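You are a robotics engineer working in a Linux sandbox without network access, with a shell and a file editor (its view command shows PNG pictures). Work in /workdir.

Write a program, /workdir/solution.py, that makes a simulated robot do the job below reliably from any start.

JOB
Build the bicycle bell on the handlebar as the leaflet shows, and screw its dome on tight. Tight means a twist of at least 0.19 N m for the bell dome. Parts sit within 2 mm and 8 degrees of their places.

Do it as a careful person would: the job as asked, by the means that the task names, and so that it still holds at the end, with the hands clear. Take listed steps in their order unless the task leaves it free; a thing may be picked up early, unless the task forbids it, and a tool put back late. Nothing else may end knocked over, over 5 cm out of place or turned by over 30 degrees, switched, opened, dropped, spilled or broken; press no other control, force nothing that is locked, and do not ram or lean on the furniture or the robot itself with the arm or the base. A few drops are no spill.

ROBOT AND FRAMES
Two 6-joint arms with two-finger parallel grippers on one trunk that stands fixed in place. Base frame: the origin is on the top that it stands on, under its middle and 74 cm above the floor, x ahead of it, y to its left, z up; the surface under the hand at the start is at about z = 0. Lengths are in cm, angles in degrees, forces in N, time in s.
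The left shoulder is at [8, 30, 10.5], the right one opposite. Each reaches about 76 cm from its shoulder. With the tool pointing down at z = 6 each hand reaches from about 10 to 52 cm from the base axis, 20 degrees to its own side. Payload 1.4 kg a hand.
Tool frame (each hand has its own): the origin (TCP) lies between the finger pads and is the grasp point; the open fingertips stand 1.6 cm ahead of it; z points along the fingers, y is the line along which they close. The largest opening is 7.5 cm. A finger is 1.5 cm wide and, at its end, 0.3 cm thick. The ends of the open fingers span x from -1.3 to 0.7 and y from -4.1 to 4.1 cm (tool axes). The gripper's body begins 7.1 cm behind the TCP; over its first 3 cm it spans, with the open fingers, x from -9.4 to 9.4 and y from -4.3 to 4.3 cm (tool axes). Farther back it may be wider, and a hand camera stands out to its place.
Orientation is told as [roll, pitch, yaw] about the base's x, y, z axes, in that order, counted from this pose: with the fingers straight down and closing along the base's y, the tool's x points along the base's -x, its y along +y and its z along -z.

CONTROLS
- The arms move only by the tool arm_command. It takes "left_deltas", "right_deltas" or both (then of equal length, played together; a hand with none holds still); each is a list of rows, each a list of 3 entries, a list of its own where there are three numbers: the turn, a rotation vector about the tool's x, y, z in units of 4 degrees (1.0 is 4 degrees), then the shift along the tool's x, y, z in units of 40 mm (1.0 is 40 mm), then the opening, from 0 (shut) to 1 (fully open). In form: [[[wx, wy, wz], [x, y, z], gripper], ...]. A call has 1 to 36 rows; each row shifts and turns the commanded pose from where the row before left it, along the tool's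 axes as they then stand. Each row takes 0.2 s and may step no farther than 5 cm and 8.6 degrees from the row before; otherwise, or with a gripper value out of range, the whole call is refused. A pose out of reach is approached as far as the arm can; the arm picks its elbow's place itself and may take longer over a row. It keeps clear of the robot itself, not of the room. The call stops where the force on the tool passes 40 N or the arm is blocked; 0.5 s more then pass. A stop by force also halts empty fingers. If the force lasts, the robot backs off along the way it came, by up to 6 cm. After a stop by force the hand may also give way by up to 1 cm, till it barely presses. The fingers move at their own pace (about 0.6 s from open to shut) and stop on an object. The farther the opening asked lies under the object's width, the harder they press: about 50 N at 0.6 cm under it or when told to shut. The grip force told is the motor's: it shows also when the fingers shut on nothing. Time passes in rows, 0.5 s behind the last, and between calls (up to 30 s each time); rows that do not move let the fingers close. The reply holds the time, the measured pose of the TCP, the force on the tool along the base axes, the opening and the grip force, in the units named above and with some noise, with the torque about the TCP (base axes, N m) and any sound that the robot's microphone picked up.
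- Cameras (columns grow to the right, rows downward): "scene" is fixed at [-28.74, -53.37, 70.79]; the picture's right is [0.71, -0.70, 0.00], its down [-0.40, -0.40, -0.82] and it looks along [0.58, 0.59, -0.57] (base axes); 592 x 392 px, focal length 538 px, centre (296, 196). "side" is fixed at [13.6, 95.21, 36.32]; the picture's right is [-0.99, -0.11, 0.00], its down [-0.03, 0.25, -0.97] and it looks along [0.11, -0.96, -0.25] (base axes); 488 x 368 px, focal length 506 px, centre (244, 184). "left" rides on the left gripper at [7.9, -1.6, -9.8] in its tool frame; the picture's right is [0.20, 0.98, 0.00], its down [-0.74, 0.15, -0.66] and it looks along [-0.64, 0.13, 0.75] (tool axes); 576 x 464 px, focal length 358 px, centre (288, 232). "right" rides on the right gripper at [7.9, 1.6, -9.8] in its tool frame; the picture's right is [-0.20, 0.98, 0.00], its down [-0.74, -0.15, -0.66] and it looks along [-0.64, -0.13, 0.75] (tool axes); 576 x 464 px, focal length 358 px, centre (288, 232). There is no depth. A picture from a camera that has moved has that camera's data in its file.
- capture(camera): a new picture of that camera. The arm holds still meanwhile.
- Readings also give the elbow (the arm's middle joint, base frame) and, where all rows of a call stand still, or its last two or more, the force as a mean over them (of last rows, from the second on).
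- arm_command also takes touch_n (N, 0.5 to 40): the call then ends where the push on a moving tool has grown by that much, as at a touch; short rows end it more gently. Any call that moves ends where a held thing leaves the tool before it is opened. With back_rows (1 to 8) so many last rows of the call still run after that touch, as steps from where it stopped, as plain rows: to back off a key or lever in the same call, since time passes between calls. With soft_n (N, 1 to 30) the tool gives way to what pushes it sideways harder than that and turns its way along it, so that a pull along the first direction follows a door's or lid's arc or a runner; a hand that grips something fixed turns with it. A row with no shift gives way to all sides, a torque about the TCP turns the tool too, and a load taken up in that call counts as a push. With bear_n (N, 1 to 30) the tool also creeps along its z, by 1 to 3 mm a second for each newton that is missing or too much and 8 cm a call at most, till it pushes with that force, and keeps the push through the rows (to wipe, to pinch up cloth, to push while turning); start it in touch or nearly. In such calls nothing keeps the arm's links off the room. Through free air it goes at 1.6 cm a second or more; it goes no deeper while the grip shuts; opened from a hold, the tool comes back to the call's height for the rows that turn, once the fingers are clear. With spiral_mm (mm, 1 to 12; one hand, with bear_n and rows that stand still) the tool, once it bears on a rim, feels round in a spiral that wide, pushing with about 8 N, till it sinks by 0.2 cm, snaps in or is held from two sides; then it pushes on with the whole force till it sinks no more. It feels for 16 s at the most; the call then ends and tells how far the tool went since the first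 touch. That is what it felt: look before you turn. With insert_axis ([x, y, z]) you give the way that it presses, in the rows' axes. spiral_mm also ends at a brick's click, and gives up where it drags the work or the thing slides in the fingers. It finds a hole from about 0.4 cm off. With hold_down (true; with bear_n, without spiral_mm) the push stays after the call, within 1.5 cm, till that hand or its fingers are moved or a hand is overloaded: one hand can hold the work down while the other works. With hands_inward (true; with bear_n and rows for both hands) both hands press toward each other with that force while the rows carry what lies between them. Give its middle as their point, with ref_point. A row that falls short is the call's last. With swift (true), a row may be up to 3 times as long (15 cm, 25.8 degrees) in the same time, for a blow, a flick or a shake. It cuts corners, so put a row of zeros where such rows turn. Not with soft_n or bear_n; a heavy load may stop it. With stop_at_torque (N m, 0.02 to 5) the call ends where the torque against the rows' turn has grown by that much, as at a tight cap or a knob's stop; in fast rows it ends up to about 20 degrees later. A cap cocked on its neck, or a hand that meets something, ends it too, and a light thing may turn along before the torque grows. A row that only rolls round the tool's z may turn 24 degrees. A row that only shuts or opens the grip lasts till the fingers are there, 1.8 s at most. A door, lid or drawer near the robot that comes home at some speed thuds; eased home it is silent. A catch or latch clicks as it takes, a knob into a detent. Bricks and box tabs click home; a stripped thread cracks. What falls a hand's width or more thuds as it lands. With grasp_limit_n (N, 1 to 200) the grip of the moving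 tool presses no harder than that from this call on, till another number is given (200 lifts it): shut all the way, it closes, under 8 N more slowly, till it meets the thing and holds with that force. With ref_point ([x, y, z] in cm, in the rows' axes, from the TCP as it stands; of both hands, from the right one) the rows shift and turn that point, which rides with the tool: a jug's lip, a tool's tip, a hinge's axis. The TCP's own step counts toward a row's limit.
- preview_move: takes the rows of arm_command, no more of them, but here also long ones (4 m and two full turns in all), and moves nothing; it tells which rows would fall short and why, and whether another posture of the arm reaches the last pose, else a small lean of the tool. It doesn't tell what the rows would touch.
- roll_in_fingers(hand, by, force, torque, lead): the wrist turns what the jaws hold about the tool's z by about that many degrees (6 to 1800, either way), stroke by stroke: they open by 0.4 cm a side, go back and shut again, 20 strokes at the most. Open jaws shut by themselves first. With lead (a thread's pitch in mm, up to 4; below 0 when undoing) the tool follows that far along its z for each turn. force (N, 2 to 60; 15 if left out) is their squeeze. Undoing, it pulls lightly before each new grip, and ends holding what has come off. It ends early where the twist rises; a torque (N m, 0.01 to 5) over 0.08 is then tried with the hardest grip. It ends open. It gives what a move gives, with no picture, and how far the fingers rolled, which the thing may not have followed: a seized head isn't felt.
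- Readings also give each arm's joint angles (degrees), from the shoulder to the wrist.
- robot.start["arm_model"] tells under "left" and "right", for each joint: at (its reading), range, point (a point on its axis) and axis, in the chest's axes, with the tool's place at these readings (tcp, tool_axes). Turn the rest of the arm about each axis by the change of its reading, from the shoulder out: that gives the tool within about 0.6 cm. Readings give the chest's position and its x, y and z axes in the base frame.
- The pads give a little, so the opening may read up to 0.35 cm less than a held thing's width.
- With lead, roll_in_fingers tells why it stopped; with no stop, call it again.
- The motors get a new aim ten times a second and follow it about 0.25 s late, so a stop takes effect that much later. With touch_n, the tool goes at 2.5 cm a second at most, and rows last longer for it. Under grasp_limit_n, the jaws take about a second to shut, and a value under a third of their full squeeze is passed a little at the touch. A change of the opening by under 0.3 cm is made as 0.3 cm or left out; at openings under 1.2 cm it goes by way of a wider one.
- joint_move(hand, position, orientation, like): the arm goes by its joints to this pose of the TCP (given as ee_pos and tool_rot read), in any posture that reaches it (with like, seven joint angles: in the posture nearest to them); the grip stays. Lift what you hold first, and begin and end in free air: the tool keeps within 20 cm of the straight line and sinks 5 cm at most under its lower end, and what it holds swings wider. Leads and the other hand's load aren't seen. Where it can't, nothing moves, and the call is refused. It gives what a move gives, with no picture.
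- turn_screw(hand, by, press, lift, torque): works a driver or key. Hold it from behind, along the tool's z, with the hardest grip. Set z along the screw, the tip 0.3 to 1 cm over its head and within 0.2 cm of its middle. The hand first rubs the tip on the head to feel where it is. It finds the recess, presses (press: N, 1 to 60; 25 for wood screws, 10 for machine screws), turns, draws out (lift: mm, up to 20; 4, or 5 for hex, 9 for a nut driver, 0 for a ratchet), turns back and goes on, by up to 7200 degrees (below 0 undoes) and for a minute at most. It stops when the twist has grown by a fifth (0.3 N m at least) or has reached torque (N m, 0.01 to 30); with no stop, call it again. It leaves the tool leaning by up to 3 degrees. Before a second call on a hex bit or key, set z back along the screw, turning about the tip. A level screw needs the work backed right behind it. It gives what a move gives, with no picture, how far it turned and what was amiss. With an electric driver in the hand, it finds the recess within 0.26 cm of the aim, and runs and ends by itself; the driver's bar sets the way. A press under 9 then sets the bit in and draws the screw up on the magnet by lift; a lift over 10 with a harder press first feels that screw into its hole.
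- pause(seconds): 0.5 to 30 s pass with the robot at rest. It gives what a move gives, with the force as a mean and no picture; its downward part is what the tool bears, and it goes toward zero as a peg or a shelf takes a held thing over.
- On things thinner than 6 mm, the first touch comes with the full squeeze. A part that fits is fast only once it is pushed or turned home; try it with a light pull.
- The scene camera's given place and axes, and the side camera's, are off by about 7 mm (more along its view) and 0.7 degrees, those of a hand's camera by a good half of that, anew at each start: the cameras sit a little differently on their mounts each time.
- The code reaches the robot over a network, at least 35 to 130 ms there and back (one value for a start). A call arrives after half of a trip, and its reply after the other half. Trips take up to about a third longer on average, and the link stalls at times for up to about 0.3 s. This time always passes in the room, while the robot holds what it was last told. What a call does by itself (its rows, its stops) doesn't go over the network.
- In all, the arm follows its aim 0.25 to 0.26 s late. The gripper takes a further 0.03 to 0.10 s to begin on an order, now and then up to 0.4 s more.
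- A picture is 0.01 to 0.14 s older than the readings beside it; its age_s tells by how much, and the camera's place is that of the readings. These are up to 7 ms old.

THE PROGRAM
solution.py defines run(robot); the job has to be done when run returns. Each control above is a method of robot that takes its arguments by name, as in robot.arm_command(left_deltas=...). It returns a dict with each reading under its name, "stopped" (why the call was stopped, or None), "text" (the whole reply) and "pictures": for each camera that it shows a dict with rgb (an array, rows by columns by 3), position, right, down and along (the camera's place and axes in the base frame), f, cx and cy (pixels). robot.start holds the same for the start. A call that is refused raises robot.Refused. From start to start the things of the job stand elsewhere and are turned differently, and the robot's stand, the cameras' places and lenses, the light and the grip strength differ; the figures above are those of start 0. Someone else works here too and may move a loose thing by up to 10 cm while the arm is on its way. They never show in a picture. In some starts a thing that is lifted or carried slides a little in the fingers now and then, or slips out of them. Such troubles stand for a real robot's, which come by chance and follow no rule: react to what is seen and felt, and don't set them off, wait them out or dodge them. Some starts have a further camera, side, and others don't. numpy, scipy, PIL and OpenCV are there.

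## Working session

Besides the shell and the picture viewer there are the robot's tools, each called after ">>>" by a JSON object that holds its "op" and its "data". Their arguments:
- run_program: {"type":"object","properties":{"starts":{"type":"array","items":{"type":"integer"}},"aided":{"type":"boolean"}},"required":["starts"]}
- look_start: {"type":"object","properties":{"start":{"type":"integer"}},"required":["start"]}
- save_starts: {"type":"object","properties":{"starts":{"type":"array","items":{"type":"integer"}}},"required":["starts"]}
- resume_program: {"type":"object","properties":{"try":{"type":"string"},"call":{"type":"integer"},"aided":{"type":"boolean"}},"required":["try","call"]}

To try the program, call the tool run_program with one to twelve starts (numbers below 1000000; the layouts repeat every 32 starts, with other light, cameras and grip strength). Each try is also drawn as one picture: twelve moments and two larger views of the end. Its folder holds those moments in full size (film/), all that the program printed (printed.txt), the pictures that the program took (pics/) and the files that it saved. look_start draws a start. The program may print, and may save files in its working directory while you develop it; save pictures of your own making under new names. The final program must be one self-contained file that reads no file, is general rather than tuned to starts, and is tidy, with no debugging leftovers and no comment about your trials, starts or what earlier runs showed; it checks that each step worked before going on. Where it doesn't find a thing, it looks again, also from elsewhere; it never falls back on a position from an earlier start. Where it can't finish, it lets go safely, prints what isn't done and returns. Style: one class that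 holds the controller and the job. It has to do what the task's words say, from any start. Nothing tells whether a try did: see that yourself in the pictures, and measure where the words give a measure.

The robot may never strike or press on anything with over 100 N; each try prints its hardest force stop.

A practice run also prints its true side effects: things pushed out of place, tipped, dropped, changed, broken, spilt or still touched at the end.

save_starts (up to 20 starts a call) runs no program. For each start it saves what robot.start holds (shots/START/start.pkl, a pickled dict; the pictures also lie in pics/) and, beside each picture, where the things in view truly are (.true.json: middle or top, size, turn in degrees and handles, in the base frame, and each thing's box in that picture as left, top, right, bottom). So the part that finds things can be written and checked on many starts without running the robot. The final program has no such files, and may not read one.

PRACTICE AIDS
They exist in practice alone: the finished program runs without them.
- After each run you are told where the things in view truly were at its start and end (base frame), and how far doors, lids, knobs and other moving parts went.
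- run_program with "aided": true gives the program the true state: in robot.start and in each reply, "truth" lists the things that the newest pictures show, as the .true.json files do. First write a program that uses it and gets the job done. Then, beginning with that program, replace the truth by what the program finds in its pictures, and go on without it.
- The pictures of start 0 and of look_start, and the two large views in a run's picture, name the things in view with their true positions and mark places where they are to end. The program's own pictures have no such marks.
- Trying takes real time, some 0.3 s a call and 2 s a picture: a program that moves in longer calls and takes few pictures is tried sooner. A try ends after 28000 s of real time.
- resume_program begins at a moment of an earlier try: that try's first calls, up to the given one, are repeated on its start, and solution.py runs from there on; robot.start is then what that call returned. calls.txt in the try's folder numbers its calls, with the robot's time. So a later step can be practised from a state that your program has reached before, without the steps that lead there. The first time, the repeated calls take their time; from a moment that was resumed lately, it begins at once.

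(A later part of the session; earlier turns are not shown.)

```bash
cd /workdir/dev; cat p3_vision.py p4_arm.py
```

```text
# --------------------------------------------------------------------------------------------- vision

HORIZON_DIP = .1  # how far under the level a mirror shows the far edge of the table


def ramp(value, low, high):
    return np.clip((value - low) / (high - low), 0, 1)


def picture(shot, T=None):
    """A picture made ready for fitting: its tone, how much each pixel looks like each paint, and its camera."""
    rgb = shot['rgb'].astype(np.float32)
    r, g, b = np.moveaxis(cv2.GaussianBlur(rgb, (0, 0), .8), 2, 0)
    light = (r + g + b) / 3 + 10
    warm = ramp((r - b) / light, .14, .3)
    red = ramp((r - np.maximum(g, b)) / light, .4, .75)
    blue = ramp((b - np.maximum(r, g)) / light, .2, .42)
    bright = ramp(np.minimum(r, b), 70, 120)
    yellow = (np.minimum(r, g) - b) / light
    brass = ramp(cv2.morphologyEx(yellow.clip(np.median(yellow)), cv2.MORPH_TOPHAT, np.ones((27, 27))), .08, .24)
    tints = [0 * r, red, blue, brass, warm * (1 - red), (1 - warm) * (1 - blue) * bright, bright]
    if T is None:
        T = pose(shift=shot['position'])
        T[:3, :3] = Rotation.from_matrix(np.transpose([shot['right'], shot['down'], shot['along']])).as_matrix()
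    return NS(tone=cv2.GaussianBlur(np.sqrt(rgb + 4), (0, 0), .6), tints=np.array(tints), T=T, f=shot['f'],
              glare=ramp(light, 190, 230), centre=np.array([shot['cx'], shot['cy']]) - .5,
              size=np.array(rgb.shape[1::-1]), screens=[])


def project(pic, points):
    seen = carry(inv(pic.T), points)
    return seen[..., :2] / np.maximum(seen[..., 2:], 1e-3) * pic.f + pic.centre


def framed(pic, pixels, border=3):
    return ((pixels > border) & (pixels < pic.size - 1 - border)).all(-1)


def cast(pic, pixel, height):
    """Where the ray through a pixel comes down to this height."""
    ray = pic.T[:3, :3] @ np.r_[(pixel - pic.centre) / pic.f, 1]
    return pic.T[:3, 3] + ray * (height - pic.T[2, 3]) / min(ray[2], -1e-3)


def hidden(placed, eye, points, slack):
    """Which points lie behind or inside the placed shapes, these grown by the slack."""
    out = np.zeros(len(points), bool)
    for body, T in placed:
        back = inv(T)
        start, ends = carry(back, eye), carry(back, points)
        for solid in body.solids:
            a = solid.normals @ start - solid.offsets - slack
            b = ends @ solid.normals.T - solid.offsets - slack
            near = ~((a > 0) & (b > 0)).any(1)
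            b = b[near]
            cross = a / np.where(a == b, 1e-9, a - b)
            out[near] |= np.where(a > 0, cross, 0).max(1) < np.where(b > 0, cross, 1).min(1)
    return out


def uncovered(pic):
    """Which pixels show something else than the camera's own hand."""
    pixels = np.mgrid[2:pic.size[1]:4, 2:pic.size[0]:4][::-1]
    far = carry(pic.T, 20 * np.c_[(pixels.reshape(2, -1).T - pic.centre) / pic.f, np.ones(pixels[0].size)])
    free = ~hidden(pic.screens, pic.T[:3, 3], far, .15).reshape(pixels.shape[1:])
    return cv2.resize(free.astype(np.uint8), tuple(pic.size), interpolation=cv2.INTER_NEAREST)


def edges(body, T, pic, screens=(), stride=1):
    """The edge points of a shape that the picture should show, with their pixels and outward directions."""
    eye = carry(inv(T), pic.T[:3, 3])
    rays, faces = unit(eye - body.points), np.array([body.face_a, body.face_b])
    facing = (faces * rays).sum(2)
    front, skyward = facing > 0, 2 * facing * (faces @ T[2, :3]) > rays @ T[2, :3] - HORIZON_DIP
    outline = (front[0] != front[1]) & ~body.hole
    horizon = (skyward[0] != skyward[1]) & body.mirror & front.all(0)
    k = np.flatnonzero((outline | horizon | body.crease & front.any(0)) & (body.trust > 0))[::stride]
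    k = k[~hidden([(body, np.eye(4))], eye, body.points[k], -.012)]
    points = carry(T, body.points[k])
    pixels = project(pic, points)
    run = project(pic, carry(T, body.points[k] + body.runs[k])) - pixels
    normals = unit(run[:, ::-1] * [1, -1])
    outward = project(pic, carry(T, body.points[k] + .01 * (body.face_a[k] + body.face_b[k]))) - pixels
    normals *= np.where((normals * outward).sum(1, keepdims=True) < 0, -1, 1)
    weight = np.minimum(norm(run, axis=1), 6) * body.trust[k] * np.where(outline | horizon | body.hole, 1, .4)[k]
    paint = np.where(horizon, PAINTS.index('ivory'), body.paint * outline)[k]
    shown = framed(pic, pixels) & ~hidden([*pic.screens, *screens], pic.T[:3, 3], points, .06)
    return NS(points=points[shown], pixels=pixels[shown], normals=normals[shown], weight=weight[shown],
              paint=paint[shown], share=weight[shown].sum() / max(weight.sum(), 1e-9))


def tint_at(pic, paint, pixels, glare=0.):
    """How much these pixels look like a paint; glare, which may hide any paint, counts for this much."""
    column, row = np.moveaxis(np.clip(np.rint(pixels).astype(int), 0, pic.size - 1), -1, 0)
    return np.maximum(pic.tints[paint, row, column], glare * pic.glare[row, column])


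def tone_at(pic, pixels):
    return cv2.remap(pic.tone, pixels.astype(np.float32), None, cv2.INTER_LINEAR, borderMode=cv2.BORDER_REPLICATE)


def probe(pic, edge, reach):
    """How far outward of each edge point the likeliest edge of the picture lies, and how clear it is."""
    steps = np.arange(-reach - .5, reach + .51, .25)
    line = edge.pixels[:, None] + steps[:, None] * edge.normals[:, None]
    aside = edge.normals[:, None, ::-1] * [.7, -.7]
    profile = (tone_at(pic, line - aside) + tone_at(pic, line) + tone_at(pic, line + aside)) / 3
    slope, steps, line = norm(profile[:, 4:] - profile[:, :-4], axis=2), steps[2:-2], line[:, 2:-2]
    peak = np.pad((slope[:, 1:-1] >= slope[:, 2:]) & (slope[:, 1:-1] > slope[:, :-2]), ((0, 0), (1, 1)))
    across, paint = 2 * edge.normals[:, None], edge.paint[:, None]
    parting = tint_at(pic, paint, line - across, .4) - tint_at(pic, paint, line + across)
    fitting = np.where(paint > 0, .25 + ramp(parting, 0, .5), 1)
    merit = peak * np.minimum(slope, 2) * fitting * np.exp(-.5 * (steps / (.7 * reach)) ** 2)
    i, j = np.arange(len(merit)), merit.argmax(1).clip(2, len(steps) - 3)
    before, top, after = slope[i, j - 2], slope[i, j], slope[i, j + 2]
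    between = np.clip(.25 * (before - after) / np.minimum(before - 2 * top + after, -1e-6), -.25, .25)
    return steps[j] + between, np.minimum(top, 1) ** 2 * np.minimum(fitting[i, j], 1) * (merit.max(1) > .05)


def fit(body, T, pic, spread, reaches=(4, 3, 2, 1.5), screens=(), expected=None, axes=np.eye(3)):
    """The pose near T whose edges lie on the picture's.

    spread tells how far it may be turned and shifted from the expected pose, along the given axes.
    """
    expected, axes = T if expected is None else expected, np.kron(np.eye(2), axes)
    stiffness = axes / np.square(spread) @ axes.T
    for reach in reaches:
        edge = edges(body, T, pic, screens)
        if len(edge.points) < 12:
            return NS(T=T, match=0., share=0., sureness=0 * stiffness)
        miss, clear = probe(pic, edge, reach)
        weight = edge.weight * clear / (1 + (miss / (.1 * reach ** 2 + .3)) ** 2) / max(reach, 2)
        seen = carry(inv(pic.T), edge.points)
        by_shift = (np.c_[edge.normals, -(edge.normals * seen[:, :2]).sum(1) / seen[:, 2]]
                    * pic.f / seen[:, 2:]) @ pic.T[:3, :3].T
        J = np.c_[np.radians(np.cross(edge.points - T[:3, 3], by_shift)), by_shift]
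        sureness = J.T @ (J * weight[:, None])
        step = np.linalg.solve(sureness + stiffness, J.T @ (weight * miss) + stiffness @ gap(expected, T))
        T = nudged(T, step)
    found = np.average(clear * np.exp(-(miss - J @ step) ** 2), weights=edge.weight)
    painted = (edge.paint > 0) * edge.weight
    inside = (tint_at(pic, edge.paint, edge.pixels - 2 * edge.normals, .7) @ painted + 1) / (painted.sum() + 1)
    return NS(T=T, match=found * np.sqrt(inside), share=edge.share, sureness=sureness)


def merit(found):
    return found.match * np.sqrt(found.share)


def slide(body, T, pic, span, screens=(), width=2.5):
    """Slides a shape level across the picture, up to span pixels, to where its edges fall best."""
    edge = edges(body, T, pic, screens, stride=2 + len(body.points) // 1500)
    if len(edge.points) < 8:
        return 0., T
    count = int(np.ceil(span / width))
    shifts = np.mgrid[-count:count + 1, -count:count + 1].reshape(2, -1).T * width
    inner, outer = (edge.pixels + shifts[:, None] + side * width * edge.normals for side in (-1, 1))
    contrast = np.minimum(norm(tone_at(pic, inner) - tone_at(pic, outer), axis=2) / 3, 1)
    parting = tint_at(pic, edge.paint, inner) - tint_at(pic, edge.paint, outer)
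    scores = np.average(contrast + parting, axis=1, weights=edge.weight) * np.sqrt(edge.share)
    middle = edge.points.mean(0)
    return scores.max(), shifted(T, cast(pic, project(pic, middle) + shifts[scores.argmax()], middle[2]) - middle)


WIDE, NARROW = (9, 7, 6, 5, 4, 3, 2, 1.5), (4, 3, 2, 1.5, 1.5)


def blobs(pic, name):
    """The patches that may belong to a thing, largest first."""
    look = LOOKS[name]
    mask = (pic.tints[PAINTS.index(look.paint)] > .5) * uncovered(pic)
    _, _, stats, middles = cv2.connectedComponentsWithStats(mask)
    found = []
    for count, pixel in zip(stats[1:, 4], middles[1:]):
        spot = cast(pic, pixel, 1.2)
        scale = pic.f / norm(spot - pic.T[:3, 3])
        if look.area[0] < count / scale ** 2 < look.area[1] and scale > 7 and norm(spot) < 70:
            found.append(NS(pixel=pixel, spot=spot, scale=scale, area=count / scale ** 2))
    return sorted(found, key=lambda blob: -blob.area)


def search(name, pic, blob, rest, floor, spread, screens=()):
    """Tries a thing at a patch in every yaw, lying in this way on a floor of this height."""
    body, look = SHAPES[name], LOOKS[name]
    poses = pose(np.outer(range(0, 360 if rest[0] % 180 else look.yaws, 12), Z)) @ lying(name, rest, floor)
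    spot, large = cast(pic, blob.pixel, carry(poses[0], look.anchor)[2]), look.span > 2
    tries = sorted((slide(body, shifted(T, spot - carry(T, look.anchor)), pic, look.span * blob.scale, screens,
                          6 if large else 2) for T in poses), key=lambda tried: -tried[0])
    reaches = (18, 13) + WIDE if large else WIDE[3:]
    return max((fit(body, T, pic, spread, reaches, screens) for _, T in tries[:3]), key=lambda found: found.match)


def measure(body, pic, expected, tight, loose, screens=(), axes=np.eye(3)):
    """The pose of a thing near the expected one: within the tight spread, unless the loose one fits clearly better."""
    starts = [(expected, NARROW), (expected, WIDE), (slide(body, expected, pic, 15, screens)[1], WIDE[2:])]
    near, free = (max((fit(body, T, pic, spread, reaches, screens, expected, axes) for T, reaches in starts),
                      key=lambda found: found.match) for spread in (tight, loose))
    near.note = free.note = np.r_[near.match, free.match, gap(free.T, near.T)]  # dbg
    return free if free.match > 1.05 * near.match + .05 else near


def camera_on_tool(pic):
    """Corrects the told place of a hand's camera by where its own fingers show in a picture."""
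    view = NS(**vars(pic))
    view.T, view.screens = DOWN @ inv(pic.tool) @ pic.T, []
    starts = [slide(pic.fingers, shifted(DOWN, Z * depth), view, 24)[1] for depth in (-.4, 0, .4)]
    best = max((fit(pic.fingers, T, view, [.3, .3, .3, .5, .5, .5], WIDE) for T in starts), key=lambda f: f.match)
    return inv(best.T) @ view.T, best.match


def find_leaflet(pics, bell):
    """The leaflet's pose behind the handlebar, from where its printed face and its bright foot stand out."""
    lean = np.array([np.sin(np.radians(LEAFLET_LEAN)), 0, np.cos(np.radians(LEAFLET_LEAN))])
    foot, rises = np.outer(np.linspace(-19, 19, 8), Y), np.outer(np.linspace(3, 27, 5), lean)
    face = np.r_[rises - 18 * Y, rises - 6 * Y, rises + 6 * Y, rises + 18 * Y]
    beside = np.r_[rises - 24 * Y, rises + 24 * Y]
    grid = np.mgrid[-30:31:2, 5:36, -20:51:2].reshape(3, -1).T
    poses = bell @ pose(np.outer(grid[:, 0], Z), np.c_[grid[:, 1:], np.full(len(grid), -TABLE_TO_FLOOR)])
    scores = np.zeros(len(poses))
    for pic in pics:
        bright, brush = pic.tints[PAINTS.index('bright')], np.ones((5, 5))
        lines = cv2.morphologyEx(pic.tone.mean(2), cv2.MORPH_BLACKHAT, brush) * cv2.dilate(bright, brush)
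        printed, free = ramp(cv2.blur(lines, (31, 31)), .03, .12), uncovered(pic)
        for image, points, weight in ((bright, foot + 1.3 * lean, 2), (bright, foot - 1.5 * X, -2),
                                      (printed, face, 1), (printed, beside, -1)):
            pixels = project(pic, carry(poses, points))
            column, row = np.moveaxis(np.clip(pixels, 0, pic.size - 1).astype(int), -1, 0)
            votes = (image - .4 * (weight > 0)) * free
            scores += weight * (votes[row, column] * framed(pic, pixels)).sum(1)
    return poses[scores.argmax()]


# ----------------------------------------------------------------------------------------------- arms

HANDS = ('left', 'right')
JOINTS = [0, 1, 3, 4, 5, 6]  # the readings list a third joint that this arm doesn't have
DOWN = pose([0, 180, 0])  # the tool pointing down, closing along y
TIP = 1.6  # from the TCP to the fingertips
WIDEST = 7.5
RISE = .8  # how far a hand goes straight up from a grasp before it draws back along its fingers


def read_tool(reading, hand):
    turn = Rotation.from_euler('xyz', reading[hand + '_tool_rot'], degrees=True).as_rotvec(degrees=True)
    return pose(turn, reading[hand + '_ee_pos']) @ DOWN


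def partner(hand):
    return HANDS[hand == 'left']


def arm_model(start, hand):
    told = start['arm_model'][hand]
    chest = pose(shift=start['chest position'])
    chest[:3, :3] = np.transpose(start['chest axes'])
    home = pose(Rotation.from_matrix(np.transpose(told['tool_axes'])).as_rotvec(degrees=True), told['tcp'])
    points, lens = carry(chest, np.array(told['point'])[JOINTS]), picture(start['pictures'][hand])
    return NS(at=np.array(told['at'])[JOINTS], limits=np.array(told['range'])[JOINTS], home=chest @ home,
              points=points, axes=unit(np.array(told['axis'])[JOINTS] @ chest[:3, :3].T), foot=points[0] * [1, 1, 0],
              offsets=np.zeros(6), drift=np.eye(4), lens=lens,
              mount=inv(read_tool(start, hand)) @ lens.T, opening=WIDEST, held=None, parked=False)


def forward(arm, q):
    """The tool's pose at these joint angles, and how a degree of each joint nudges it."""
    T, axes, points = np.eye(4), [], []
    for i, (axis, point) in enumerate(zip(arm.axes, arm.points)):
        T = T @ pose(shift=point) @ pose(np.multiply.outer(q[..., i] - arm.at[i], axis)) @ pose(shift=-point)
        axes.append(T[..., :3, :3] @ axis)
        points.append(carry(T, point))
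    T, axes = T @ arm.home, np.stack(axes, -1)
    levers = T[..., :3, 3:] - np.stack(points, -1)
    return T, np.concatenate([axes, np.radians(np.cross(axes, levers, axis=-2))], -2)


def inverse(arm, T):
    """Joint angles for these tool poses, elbow up, and how many degrees the tightest joint has to spare."""
    q = np.tile(arm.at, T.shape[:-2] + (1,))
    bearing = heading(carry(T, [-4.4, 0, -12]) - arm.foot)
    q[..., 0] = bearing * arm.axes[0, 2]
    q[..., 5] = wrap(heading(T[..., :3, 1]) - 90 - bearing) * np.sign(arm.axes[5, 2])
    scale = np.array([.3, .3, .3, 1, 1, 1])
    for _ in range(12):
        reached, J = forward(arm, q)
        miss, J = gap(T, reached) * scale, J * scale[:, None]
        Jt = np.swapaxes(J, -1, -2)
        step = np.linalg.solve(Jt @ J + 1e-4 * np.eye(6), Jt @ miss[..., None])[..., 0]
        q = q + step / np.maximum(np.abs(step).max(-1, keepdims=True) / 30, 1)
    q[..., 5] = wrap(q[..., 5])
    spare = np.minimum(q - arm.limits[:, 0], arm.limits[:, 1] - q).min(-1)
    return q, np.where(norm(miss, axis=-1) < .02, spare, -90)


def between(a, b, step, turn=7.):
    """Poses on the straight way from a to b, without a."""
    way = gap(b, a)
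    count = int(np.ceil(max(norm(way[3:]) / step, norm(way[:3]) / turn, 1e-6)))
    return nudged(a, np.outer(np.arange(1, count + 1) / count, way))


def through(poses, step):
    """The same for a way through several poses."""
    return np.concatenate([between(a, b, step) for a, b in zip(poses, poses[1:])])


def backed(tool, distance):
    return tool @ pose(shift=-Z * distance)


def drawn(tool, distance):
    """The tool on its way back from a grasp."""
    return shifted(backed(tool, max(distance - RISE, 0)), Z * min(distance, RISE))


def hull_points(opening):
    """Points on the skin of the hand with its camera, in the tool frame."""
    fingers = []
    for z in np.r_[TIP:-2:-.3, -2:-7.2:-.85]:
        far, thick = (np.interp(z, FINGER[:, 0], column) for column in FINGER[:, 1:].T)
        pad = opening / 2 + .047 * (TIP - z)
        for share in np.linspace(0, 1, 3 + int(-far / .4) if z > -2 else 4):
            x, back = far + share * (.57 - far), pad + thick * share + min(thick, .45) * (1 - share)
            fingers += [(x, side * y, z) for side in (1, -1) for y in (pad, back)]
    body = [*product((-9.4, -6, -2.5, 1), (-4.6, 0, 4.6), (-7.1, -10)), *product((6.5, 9.4), (-3, 3), (-8.8, -12)),
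            *[(x, y, z) for z in (-14, -19, -24) for x, y in arc(5, count=8, at=(-4.4, 0))]]
    return np.array(fingers + body)


def clearance(points, placed, enough=3., margin=0.):
    """How far each stack of points keeps from the placed shapes, beyond its margins; more than enough isn't told."""
    least = np.full(points.shape[:-1], float(enough))
    for body, T in placed:
        local = carry(inv(T), points)
        for solid in body.solids:
            near = ((local > solid.corners.min(0) - enough) & (local < solid.corners.max(0) + enough)).all(-1)
            least[near] = np.minimum(least[near], (local[near] @ solid.normals.T - solid.offsets).max(-1))
    return (least - margin).min(-1)


def hand_room(tools, opening, placed, enough=3.):
    """How far a hand in these poses keeps from the placed shapes, beyond a margin that grows from the fingertips."""
    points = hull_points(opening)
    margins = np.interp(TIP - points[:, 2], (0, 1, 3, 8), (0, .2, .25, .7))
    return clearance(carry(tools, points), placed, enough, margins)


def whole_hand(tool, opening):
    """A hand with its wrist and camera, as placed shapes."""
    wrist = shape(prism(oblong(10.4, 5.6), -13, -6.5, 'plain', step=9), disc(6.5, -30, -13, 'plain', (-4.4, 0), step=9))
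    return [(finger_shape(opening), tool), (wrist, tool)]


# ---------------------------------------------------------------------------------------------- parts

def grasps(name, *kinds):
    """The ways to hold a part: the tool's poses in its frame, the widths, and whether it can be seated so.

    Each kind tells the width, the point that is pinched, how far the fingertips pass it, and the yaws and tilts.
    """
    found = []
    for kind, (width, point, depth, yaws, tilts) in enumerate(kinds):
        tools = np.array([pose(Z * yaw, point) @ pose(Y * tilt) @ DOWN @ pose(shift=[-.06, 0, depth - TIP])
                          for yaw, tilt in product(yaws, tilts)])
        free = clearance(carry(tools, hull_points(width + .3)), [(SHAPES[name], np.eye(4))]) > 0
        found += [(T, width, kind) for T in tools[free]]
    tools, widths, kind = map(np.array, zip(*found))
    return NS(tools=tools, widths=widths, seats=kind == 0)


def takeovers(name, giving, width):
    """The grasps by which a second hand can take a part that is held so, their widths, and how awkward they are."""
    part = PARTS[name]
    steep = angle(part.grasps.tools[:, :3, 2], -Z) < 17
    tools = pose(np.outer(part.alike, Z))[:, None] @ backed(part.grasps.tools[steep], -.15)
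    tools, widths = tools.reshape(-1, 4, 4), np.tile(part.grasps.widths[steep], len(part.alike))
    giver, room = whole_hand(giving, width + RELEASE), np.zeros(len(tools))
    for taken in set(widths):
        room[widths == taken] = np.min([hand_room(backed(tools[widths == taken], back), taken + SLACK, giver, 1.2)
                                        for back in (-.3, 2)], 0)
    return tools, widths, np.exp(np.minimum((.15 - room) / .25, 20))


SLACK, NEAR, RELEASE = 1., .75, .45  # how much wider than a part the fingers open: to take it, on the bell, to leave it
STEEP, ROUND = range(-16, 17, 4), range(-180, 180, 10)
ANY_YAW, BOTH_WAYS = range(0, 360, 15), (0, 180)
TURNING = ('lever', 'striker')  # these spin on their pins, and have to point a certain way

# The parts in the leaflet's order: the seat on the bell, the height at which the part meets its pin,
# the yaws that make no difference, and the grasps.
PARTS = {
    'lever': NS(seat=pose(Z * (PIN_LINE + 180), [*LEVER_PIN, 0]), entry=PIN_TOP, alike=(0,), grasps=grasps(
        'lever', (.89, (0, 0, .62), .24, ANY_YAW, STEEP[::2]), (1.68, (2.57, -.18, .7), .3, (-4, 176), ROUND),
        *[(.59, (2.57, y - .18, .85), .15, (86, 266), ROUND) for y in (-.5, .5)])),
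    'gear': NS(seat=pose(shift=[*GEAR_PIN, 0]), entry=PIN_TOP, alike=ANY_YAW, grasps=grasps(
        'gear', (1.86, (0, 0, .65), .35, (0,), STEEP), (1.86, (0, 0, .62), .2, (0,), ROUND),
        (.78, (0, 0, .2), .15, (0,), ROUND))),
    'bridge': NS(seat=pose(Z * PIN_LINE, [*(LEVER_PIN + GEAR_PIN) / 2, .8]), entry=PIN_TOP, alike=BOTH_WAYS,
                 grasps=grasps('bridge', (3.52, (0, 0, .3), .2, (90,), STEEP), (3.52, (0, 0, .21), .15, (90,), ROUND),
                               (.92, (0, 0, .3), .2, (0,), STEEP), (.92, (1.1, 0, .21), .15, BOTH_WAYS, ROUND))),
    'striker': NS(seat=pose(Z * 90, [0, 0, .4]), entry=POST_TOP, alike=BOTH_WAYS, grasps=grasps(
        'striker', (4.29, (0, 0, 1.29), .4, (90,), STEEP), (4.29, (0, 0, 1.25), .25, (90,), ROUND),
        (1.16, (0, 0, 1.06), .3, (0,), ROUND), (1.25, (1.52, 0, 1.2), .3, (-25, 0, 25, 155, 180, 205), ROUND),
        (.78, (0, 0, .15), .25, range(0, 180, 45), ROUND))),
    'dome': NS(seat=pose(shift=[0, 0, .8]), entry=1.25, alike=ANY_YAW, grasps=grasps(
        'dome', (2 * DOME_RADIUS, (0, 0, .9), .5, (0,), (0,)), (2 * DOME_RADIUS, (0, 0, .5), .3, (0,), ROUND))),
}
```

```bash
cd /workdir/dev; cat p1_geometry.py p2_shapes.py
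```

```text
"""Builds the bicycle bell: lever, gear, bridge and striker go on their pins, then the dome is screwed on.

Lengths are in cm, angles in degrees, poses are 4x4 matrices in the base frame unless told otherwise.
Things are found and measured by fitting the edges of simple solid models to the hand cameras' pictures.
"""
from itertools import product
from types import SimpleNamespace as NS

import cv2
import numpy as np
from numpy.linalg import inv, norm
from scipy.optimize import least_squares
from scipy.spatial.transform import Rotation

# ---------------------------------------------------------------------------------------------- poses

X, Y, Z = np.eye(3)


def unit(v):
    return v / np.maximum(norm(v, axis=-1, keepdims=True), 1e-12)


def pose(turn=(0, 0, 0), shift=(0, 0, 0)):
    """The pose with this rotation vector and shift; both may be stacked."""
    turn, shift = np.broadcast_arrays(np.array(turn, float), np.array(shift, float))
    T = np.zeros(turn.shape[:-1] + (4, 4))
    T[..., :3, :3] = Rotation.from_rotvec(turn.reshape(-1, 3), degrees=True).as_matrix().reshape(turn.shape + (3,))
    T[..., :3, 3] = shift
    T[..., 3, 3] = 1
    return T


def twist(T):
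    """The rotation vector and the shift of a pose, as six numbers."""
    turn = Rotation.from_matrix(T[..., :3, :3].reshape(-1, 3, 3)).as_rotvec(degrees=True)
    return np.concatenate([turn.reshape(T.shape[:-2] + (3,)), T[..., :3, 3]], -1)


def nudged(T, step):
    """T turned about its own origin and shifted, both along the outer axes."""
    out = pose(step[..., :3]) @ T
    out[..., :3, 3] = T[..., :3, 3] + step[..., 3:]
    return out


def gap(goal, T):
    """The step that nudges T to the goal."""
    return np.concatenate([twist(goal @ inv(T))[..., :3], goal[..., :3, 3] - T[..., :3, 3]], -1)


def shifted(T, shift):
    return pose(shift=shift) @ T


def carry(T, points):
    points = np.asarray(points, float)
    moved = points @ np.swapaxes(T[..., :3, :3], -1, -2)
    return moved + (T[..., None, :3, 3] if points.ndim > 1 else T[..., :3, 3])


def angle(a, b):
    return np.degrees(np.arccos(np.clip((unit(a) * unit(b)).sum(-1), -1, 1)))


def heading(v):
    return np.degrees(np.arctan2(v[..., 1], v[..., 0]))


def wrap(degrees):
    return (degrees + 180) % 360 - 180


# --------------------------------------------------------------------------------------------- shapes

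def arc(radius, start=0, end=360, count=20, at=(0, 0)):
    a = np.radians(np.linspace(start, end, count, endpoint=end - start < 360))
    return np.c_[np.cos(a), np.sin(a)] * radius + at


def oblong(x, y, corner=0., at=(0, 0)):
    """A rectangle of these half sizes with rounded corners."""
    return np.concatenate([arc(max(corner, 1e-3), 90 * i, 90 * i + 90, 5 if corner > .2 else 2,
                               (sx * (x - corner + 1e-3), sy * (y - corner + 1e-3)))
                           for i, (sx, sy) in enumerate([(1, 1), (-1, 1), (-1, -1), (1, -1)])]) + at


def loft(layers, paint, T=np.eye(4), kind='solid', trust=1., step=.07):
    """A body through outlines at rising heights, with points strewn along its edges.

    A 'solid' is convex, hides what is behind it and is in the way; a 'hole', a 'trim' and a 'mirror' only show edges.
    """
    V = carry(T, [np.c_[outline, np.full(len(outline), z)] for outline, z in layers])
    W = np.roll(V, -1, 1)
    sides = unit(np.cross(W[1:] - V[:-1], V[1:] - W[:-1])) * (-1 if kind == 'hole' else 1)
    caps = np.array([-T[:3, 2], T[:3, 2]])
    faces = np.concatenate([np.broadcast_to(caps[0], V[:1].shape), sides, np.broadcast_to(caps[1], V[:1].shape)])

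    def flat(*arrays):
        return np.concatenate([a.reshape(-1, 3) for a in arrays])

    starts, spans = flat(V, V[:-1]), flat(W - V, V[1:] - V[:-1])
    counts = np.ceil(norm(spans, axis=1) / step - .1).astype(int)
    edge = np.repeat(np.arange(len(counts)), counts)
    share = np.concatenate([(np.arange(n) + .5) / n for n in counts if n])
    normals = flat(sides, caps)
    solid = NS(corners=flat(V), normals=normals, offsets=(normals * flat(V[:-1], V[[0, -1], 0])).sum(1))
    return NS(solids=[solid] * (kind == 'solid'), corners=flat(V),
              points=starts[edge] + spans[edge] * share[:, None], runs=spans[edge] / counts[edge, None],
              face_a=flat(faces[:-1], np.roll(sides, 1, 1))[edge], face_b=flat(faces[1:], sides)[edge],
              paint=np.full(len(edge), PAINTS.index(paint)), trust=np.full(len(edge), trust),
              hole=np.full(len(edge), kind == 'hole'), mirror=np.full(len(edge), kind == 'mirror'))


def prism(outline, low, high, paint, **options):
    return loft([(outline, low), (outline, high)], paint, **options)


def lathe(profile, paint, at=(0, 0), **options):
    return loft([(arc(r, count=36 if profile[0][0] > .9 else 16, at=at), z) for r, z in profile], paint, **options)


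def disc(radius, low, high, paint, at=(0, 0), **options):
    return lathe([(radius, low), (radius, high)], paint, at, **options)


def bore(radius, low, high, at=(0, 0), **options):
    return disc(radius, low, high, 'plain', at, kind='hole', **options)


def shape(*bodies):
    whole = NS(solids=[solid for b in bodies for solid in b.solids])
    for key in ('corners', 'points', 'runs', 'face_a', 'face_b', 'paint', 'trust', 'hole', 'mirror'):
        setattr(whole, key, np.concatenate([getattr(b, key) for b in bodies]))
    whole.crease = (whole.face_a * whole.face_b).sum(1) < .6
    return whole


PAINTS = ['plain', 'red', 'blue', 'brass', 'wood', 'ivory', 'bright']

TABLE_TO_FLOOR = 7.3  # height of the bell base's floor over the table
LEVER_PIN, GEAR_PIN, PIN_TOP, POST_TOP = np.array([-1.905, -.405]), np.array([0, 1.36]), 1.23, 2.7
PIN_LINE = heading(GEAR_PIN - LEVER_PIN)
STANDS = {'gear': (4, 3, 1.6), 'bridge': (3.5, 2.8, 2.)}  # where these parts are served, from the board's middle
BOARD_TOP = 1.2
DOME_RADIUS = 2.88
LEAFLET_LEAN = 28
BENCH = 36, 54  # how far the hands may go from the bell: across the handlebar, where a wall stands, and along it


def bell_shape():
    """The bell's base on its handlebar and bracket; the origin is the middle of its floor, y points to the bracket."""
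    bracket, along_bar = pose(shift=[0, 8.55, 0]), pose([-90, 0, 0], [0, 0, -2.23])
    rim = np.r_[arc(2.81, -134, 166, 40), arc(2.69, 166, -134, 40)]
    return shape(
        disc(2.81, -.1, 0, 'plain', trust=.5), disc(2.4, -.4, 0, 'plain', trust=0., step=1),
        prism(rim, 0, .33, 'plain', kind='trim', step=.15),
        *[lathe([(.18, 0), (.18, PIN_TOP - .07), (.11, PIN_TOP)], 'brass', at, trust=2.)
          for at in (LEVER_PIN, GEAR_PIN)],
        disc(.36, 0, .4, 'plain'), lathe([(.23, .4), (.23, POST_TOP - .08), (.15, POST_TOP)], 'plain', trust=2.),
        prism(oblong(3, 5), -TABLE_TO_FLOOR, -6.47, 'blue', T=bracket, trust=.3, step=.25),
        prism(oblong(1.74, 1.83), -6.47, -.64, 'blue', T=bracket, trust=.3, step=.25),
        *[disc(.42, -6.47, -6.45, 'plain', (x, y), T=bracket, kind='trim', step=.2)
          for x, y in product((-2.33, 2.33), (-4.13, 4.13))],
        *[disc(.35, -.64, -.62, 'plain', (x, 0), T=bracket, kind='trim', step=.2) for x in (-1.2, 1.2)],
        disc(1.11, -4, 12.47, 'plain', T=along_bar, trust=.5, step=.25),
        disc(1.55, -15.5, -4, 'plain', T=along_bar, trust=.05, step=.5))


def lever_shape():
    """The origin is the bottom of the hub's hole, x points to the thumb pad."""
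    bend = pose([0, 0, -4])
    pad = [(oblong(.294 - cut, .838 - cut, .13 - cut, (2.58, 0)), z)
           for cut, z in ((.07, .07), (0, .14), (0, 1.3), (.07, 1.37))]
    return shape(prism(np.array([(-2.16, -.5), (0, -.44), (0, .44), (-2.16, .5)]), 0, .2, 'red'),
                 prism(oblong(1.2, .35, at=(1.2, 0)), 0, .2, 'red', T=bend), loft(pad, 'red', T=bend),
                 disc(.43, 0, .75, 'red'), bore(.213, 0, .75))


def striker_shape():
    weights = [body for x in (-1.52, 1.52) for body in (disc(.625, 1.23, 1.35, 'brass', (x, 0), trust=2.),
                                                        disc(.29, 1.35, 1.44, 'plain', (x, 0)))]
    return shape(prism(oblong(1.985, .58, .58), .96, 1.16, 'plain'), disc(.39, 0, .96, 'plain'),
                 bore(.255, 0, 1.16), *weights)


def dome_shape():
    def profile(count):
        return [(DOME_RADIUS, 0), *(arc(1, 0, 81, count) ** .74 * [DOME_RADIUS, 1.7] + [0, .87])]

    return shape(lathe(profile(4), 'plain', trust=0., step=1), lathe(profile(22), 'plain', kind='mirror', step=.25),
                 disc(.47, 2.53, 2.62, 'plain', trust=2.), bore(DOME_RADIUS - .14, 0, .87, step=.25))


def board_shape():
    stands = [disc(.55, BOARD_TOP, 1.6, 'plain', at, trust=0., step=1) for at in product((-3.7, 3.7), (-2.9, 2.9))]
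    return shape(prism(oblong(7.5, 6.2), 0, BOARD_TOP, 'wood', step=.3), *stands)


def leaflet_shape():
    """Drawn a little too large; the origin is the middle of its front foot, x points away from the reader."""
    top = oblong(1.5, 23.5, at=(26.5 * np.tan(np.radians(LEAFLET_LEAN)), 0))
    return shape(loft([(oblong(11, 23.5, at=(9.65, 0)), 0), (top, 27.5)], 'bright', step=9))


FINGER = np.array([(-7.1, -9.4, 2.4), (-5.8, -6.9, 2.2), (-4.2, -5.41, 1.77), (-2.9, -4.43, 1.3), (-1.6, -3.39, .81),
                   (-.6, -2.55, .56), (.2, -1.87, .48), (1, -1.09, .37), (1.6, -.44, .29)])  # z, far edge, thickness


def finger_shape(opening, T=np.eye(4)):
    """Both fingers and the palm of a tool at T, as they show; they touch a little farther out."""
    bodies = [prism(oblong(4.5, 5, at=(-4.1, 0)), -10, -7.1, 'plain', T=T, trust=0., step=9)]
    for side in (1, -1):
        layers = []
        for z, far, thick in FINGER:
            near, pad = .564 + .013 * (1.6 - z), opening / 2 - .012 + .047 * (1.6 - z)
            outline = np.array([(far, pad), (near, pad), (near, pad + thick), (far, pad + min(thick, .45))])
            layers.append(((outline * [1, side])[::side], z - .12))
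        for pair in zip(layers, layers[1:]):
            body = loft(pair, 'plain', T=T, step=.12)
            lengthwise, at_tip = np.abs(unit(body.runs) @ T[:3, 2]) > .3, carry(inv(T), body.points)[:, 2] > 1.47
            body.trust *= lengthwise & (pair[0][1] > -4.5) | at_tip
            bodies.append(body)
    return shape(*bodies)


SHAPES = {
    'bell': bell_shape(), 'board': board_shape(), 'leaflet': leaflet_shape(), 'lever': lever_shape(),
    'gear': shape(disc(.95, .5, .8, 'ivory'), disc(.39, 0, .5, 'plain', trust=.5), bore(.206, 0, .8, trust=3.)),
    'bridge': shape(prism(oblong(1.76, .46, .46), 0, .42, 'blue'), *[bore(.22, 0, .42, (x, 0)) for x in (-1.3, 1.3)]),
    'striker': striker_shape(), 'dome': dome_shape(),
}

# How a thing is spotted: the paint and the area of its patch, how far from the patch its anchor may be,
# the yaws that look different, the ways it may lie (roll and pitch), and how well its edges have to match.
UPRIGHT = (0, 0)
LOOKS = {
    'bell': NS(paint='blue', area=(12, 200), anchor=(0, 8.55, -4.3), span=3, yaws=360, rests=[UPRIGHT], match=.25),
    'board': NS(paint='wood', area=(50, 400), anchor=(0, 0, 1.2), span=4, yaws=180, rests=[UPRIGHT], match=.6),
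    'lever': NS(paint='red', area=(1, 12), anchor=(.6, 0, .4), span=1, yaws=360,
                rests=[UPRIGHT, (90, -6), (-90, -2), (180, -12)], match=.5),
    'gear': NS(paint='ivory', area=(.6, 5), anchor=(0, 0, .7), span=.5, yaws=1,
               rests=[UPRIGHT, (42, 0), (90, 0), (180, 0)], match=.5),
    'bridge': NS(paint='blue', area=(.8, 7), anchor=(0, 0, .3), span=.7, yaws=180,
                 rests=[UPRIGHT, (90, 0)], match=.6),
    'striker': NS(paint='brass', area=(.02, 3), anchor=(1.52, 0, 1.3), span=.8, yaws=360,
                  rests=[UPRIGHT, (0, 31), (79, 0), (180, 0)], match=.45),
    'dome': NS(paint='ivory', area=(2, 40), anchor=(0, 0, 1.5), span=1.8, yaws=1,
               rests=[UPRIGHT, (180, 0)], match=.3),
}


def lying(name, rest, floor=0.):
    """A thing's pose when it lies in this way on a floor of this height."""
    T = pose(Y * rest[1]) @ pose(X * rest[0])
    return shifted(T, Z * (floor - carry(T, SHAPES[name].corners)[:, 2].min()))


def in_hand(body):
    """A shape as it looks between the fingers, which shade its ivory and fill its mirror."""
    paint = np.where(body.paint == PAINTS.index('ivory'), 0, body.paint)
    return NS(**{**vars(body), 'paint': paint, 'mirror': np.zeros_like(body.mirror)})
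```

```bash
cd /workdir/dev; cat L.sh; sh L.sh 034_start77 300 420 170 | grep -v rests | head -70
```

```text
awk -v a=$2 -v b=$3 '{n=substr($2,2)+0} n>=a && n<=b' /workdir/runs/$1/log.txt | grep -v "rests\|lower free" | cut -c1-${4:-150}
 386.7 #301 close dome [0.52 0.6 ] 1.0 [ 0.13 -0.34 -2.33 -0.02  0.03 -0.06]
 386.7 #301 true TRUE dz 0.05 free -0.09 tilt 0
 393.3 #309 lower bears [ 0.05 -0.36  0.01  0.05  0.02 -0.05] 0.49 3.9
 395.1 #311 grip 5.63 46.2
 395.1 #311 off [ 0.    0.15  0.   -0.09 -0.    0.15]
 398.7 #314 hold dome [0.59 0.69] [ 1.2   0.13  0.61  0.02 -0.05  0.04] TRUE dz -0.05 free -0.06 tilt 1
 405.9 #322 lower bears [ 0.46 -0.08  0.1  -0.15  0.09 -0.06] 0.61 5.3
 409.4 #325 plan dome left stop 1 total 0.31 efforts 0.09 0.22 pick [ -0.     0.   -15.1   14.65   6.39   1.99] put [ 0.    0.   75.59 30.89  9.68 10.1 ] w 5.76
 409.4 #325 tight route [-0.65 -0.82 -0.62 -0.65 -0.63 -0.61 -0.57 -0.57 -0.57 -0.57 -0.57 -0.57] -0.4
 415.2 #327 hover dome [ 0.56  0.57  0.17 -0.29 -0.1   0.01  0.   -0.02] 1.0 [ 0.97 -1.22 -0.17  0.29 -0.08 -0.07]
 419.3 #330 lower bears [ 0.13  0.08  0.18 -0.03  0.01 -0.7 ] 0.34 5.4
 420.1 #331 touch [ 0.   0.  -0.4] -0.7 drift [0.   0.   0.   0.   0.   0.07]
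 421.5 #333 close dome [0.24 0.26] 1.0 [-0.19 -0.28 -0.73 -0.24  0.07 -0.  ]
 421.5 #333 true TRUE dz 0.00 free -0.56 tilt 0
 427.5 #340 grip 5.67 47.7
 427.5 #340 off [ 0.   -0.11  0.   -0.07 -0.   -0.02]
 438.5 #347 anchor bell 0.34 0.45 [-0.4   0.04 -0.39 -0.2  -0.   -0.18]
 438.5 #347 hold dome [0.21 0.29] [ 1.22  4.73 -0.61  0.57 -0.17  0.  ] TRUE dz -0.57 free 0.09 tilt 1
 438.5 #347 line up 3.3 [ 2.96  4.17 -1.   -0.87  0.16 -0.27]
 441.7 #351 anchor bell 0.36 0.49 [ 0.69 -1.14 -0.53  0.16  0.18 -0.29]
 441.7 #351 hold dome [0.36 0.38] [ 0.02  0.11 -0.   -0.    0.01 -0.  ] TRUE dz -0.88 free -0.02 tilt 4
 441.7 #351 line up 3.3 [ 1.3  -0.8  -0.44  0.05  0.16 -0.2 ]
 444.5 #353 TROUBLE the left hand is caught on something
 455.1 #357 hold dome [0.26 0.26] [-0.01 -0.06 -0.    0.04 -0.02  0.  ] TRUE dz -0.58 free -0.30 tilt 3
 459.8 #362 lower bears [ 0.2  -0.16  0.06  0.02  0.03 -0.6 ] 0.48 5.9
 463.4 #365 plan dome left stop 1 total 0.31 efforts 0.09 0.22 pick [  -0.     -0.   -104.97   14.51    6.42    2.01] put [ 0.    0.   75.59 30.89  9.68 10.1 ] w 5.76
 466.1 #367 hover dome [ 0.44  0.42 -0.47  0.21  1.39 -0.01 -0.03 -0.04] 1.0 [-1.41  0.66 -3.93 -0.15 -0.8  -0.09]
 474.1 #373 lower bears [ 0.    0.11  0.03 -0.03  0.05 -0.17] 0.25 4.3
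 474.9 #374 touch [ 3.   4.  -0.4] -0.17 drift [0.   0.   0.   0.   0.   0.09]
 479.3 #377 close dome [0.55 0.56] 1.0 [ 0.31 -0.16 -1.58  0.04  0.11 -0.01]
 479.3 #377 true TRUE dz -0.00 free -0.18 tilt 0
 484.2 #382 grip 5.63 57.2
 484.2 #382 off [ 0.    0.15 -0.   -0.02 -0.   -0.02]
 496.3 #387 anchor bell 0.36 0.46 [ 0.12 -0.46 -0.54 -0.02  0.04 -0.29]
 496.3 #387 hold dome [0.51 0.54] [ 0.03  0.31 -0.    0.02 -0.01  0.01] TRUE dz -0.17 free -0.08 tilt 1
 496.3 #387 line up 3.3 [ 0.77 -0.23 -0.63 -0.03  0.06 -0.25]
 501.3 #393 anchor bell 0.37 0.38 [-0.51 -0.26  0.08 -0.12  0.04  0.05]
 501.3 #393 hold dome [0.5  0.54] [0.01 0.37 0.   0.02 0.01 0.01] TRUE dz -0.06 free -0.05 tilt 2
 501.3 #393 line up 1.7 [-0.25  0.01  0.27 -0.26 -0.06  0.04]
 504.9 #398 anchor bell 0.34 0.4 [ 0.24 -0.14 -0.43 -0.13  0.08 -0.14]
 504.9 #398 hold dome [0.51 0.53] [ 0.01  0.26  0.   -0.   -0.    0.01] TRUE dz -0.25 free -0.05 tilt 2
 504.9 #398 line up 1.7 [ 0.34  0.41 -0.47 -0.18 -0.1  -0.18]
 508.5 #403 anchor bell 0.39 0.41 [ 0.41  0.2   0.06 -0.05 -0.07 -0.05]
 508.5 #403 hold dome [0.48 0.51] [-0.01  0.22  0.    0.   -0.    0.01] TRUE dz -0.23 free -0.05 tilt 2
 508.5 #403 line up 1.7 [ 0.29  1.05  0.01 -0.13 -0.12 -0.12]
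 512.1 #408 anchor bell 0.37 0.4 [-0.03 -0.04 -0.2  -0.06  0.04 -0.05]
 512.1 #408 hold dome [0.53 0.54] [-0.    0.02  0.   -0.    0.    0.  ] TRUE dz -0.31 free -0.04 tilt 3
 512.1 #408 line up 1.7 [-0.15  0.4  -0.16 -0.21 -0.11 -0.11]
 513.3 #409 lower bears [ 0.35  0.66 -0.06 -0.21  0.06 -0.97] 0.18 5.5
 518.5 #412 start [0.36 0.43 0.34] [1.3, -0.2, 5.4] [-0.01, -0.07, 0.16]
```

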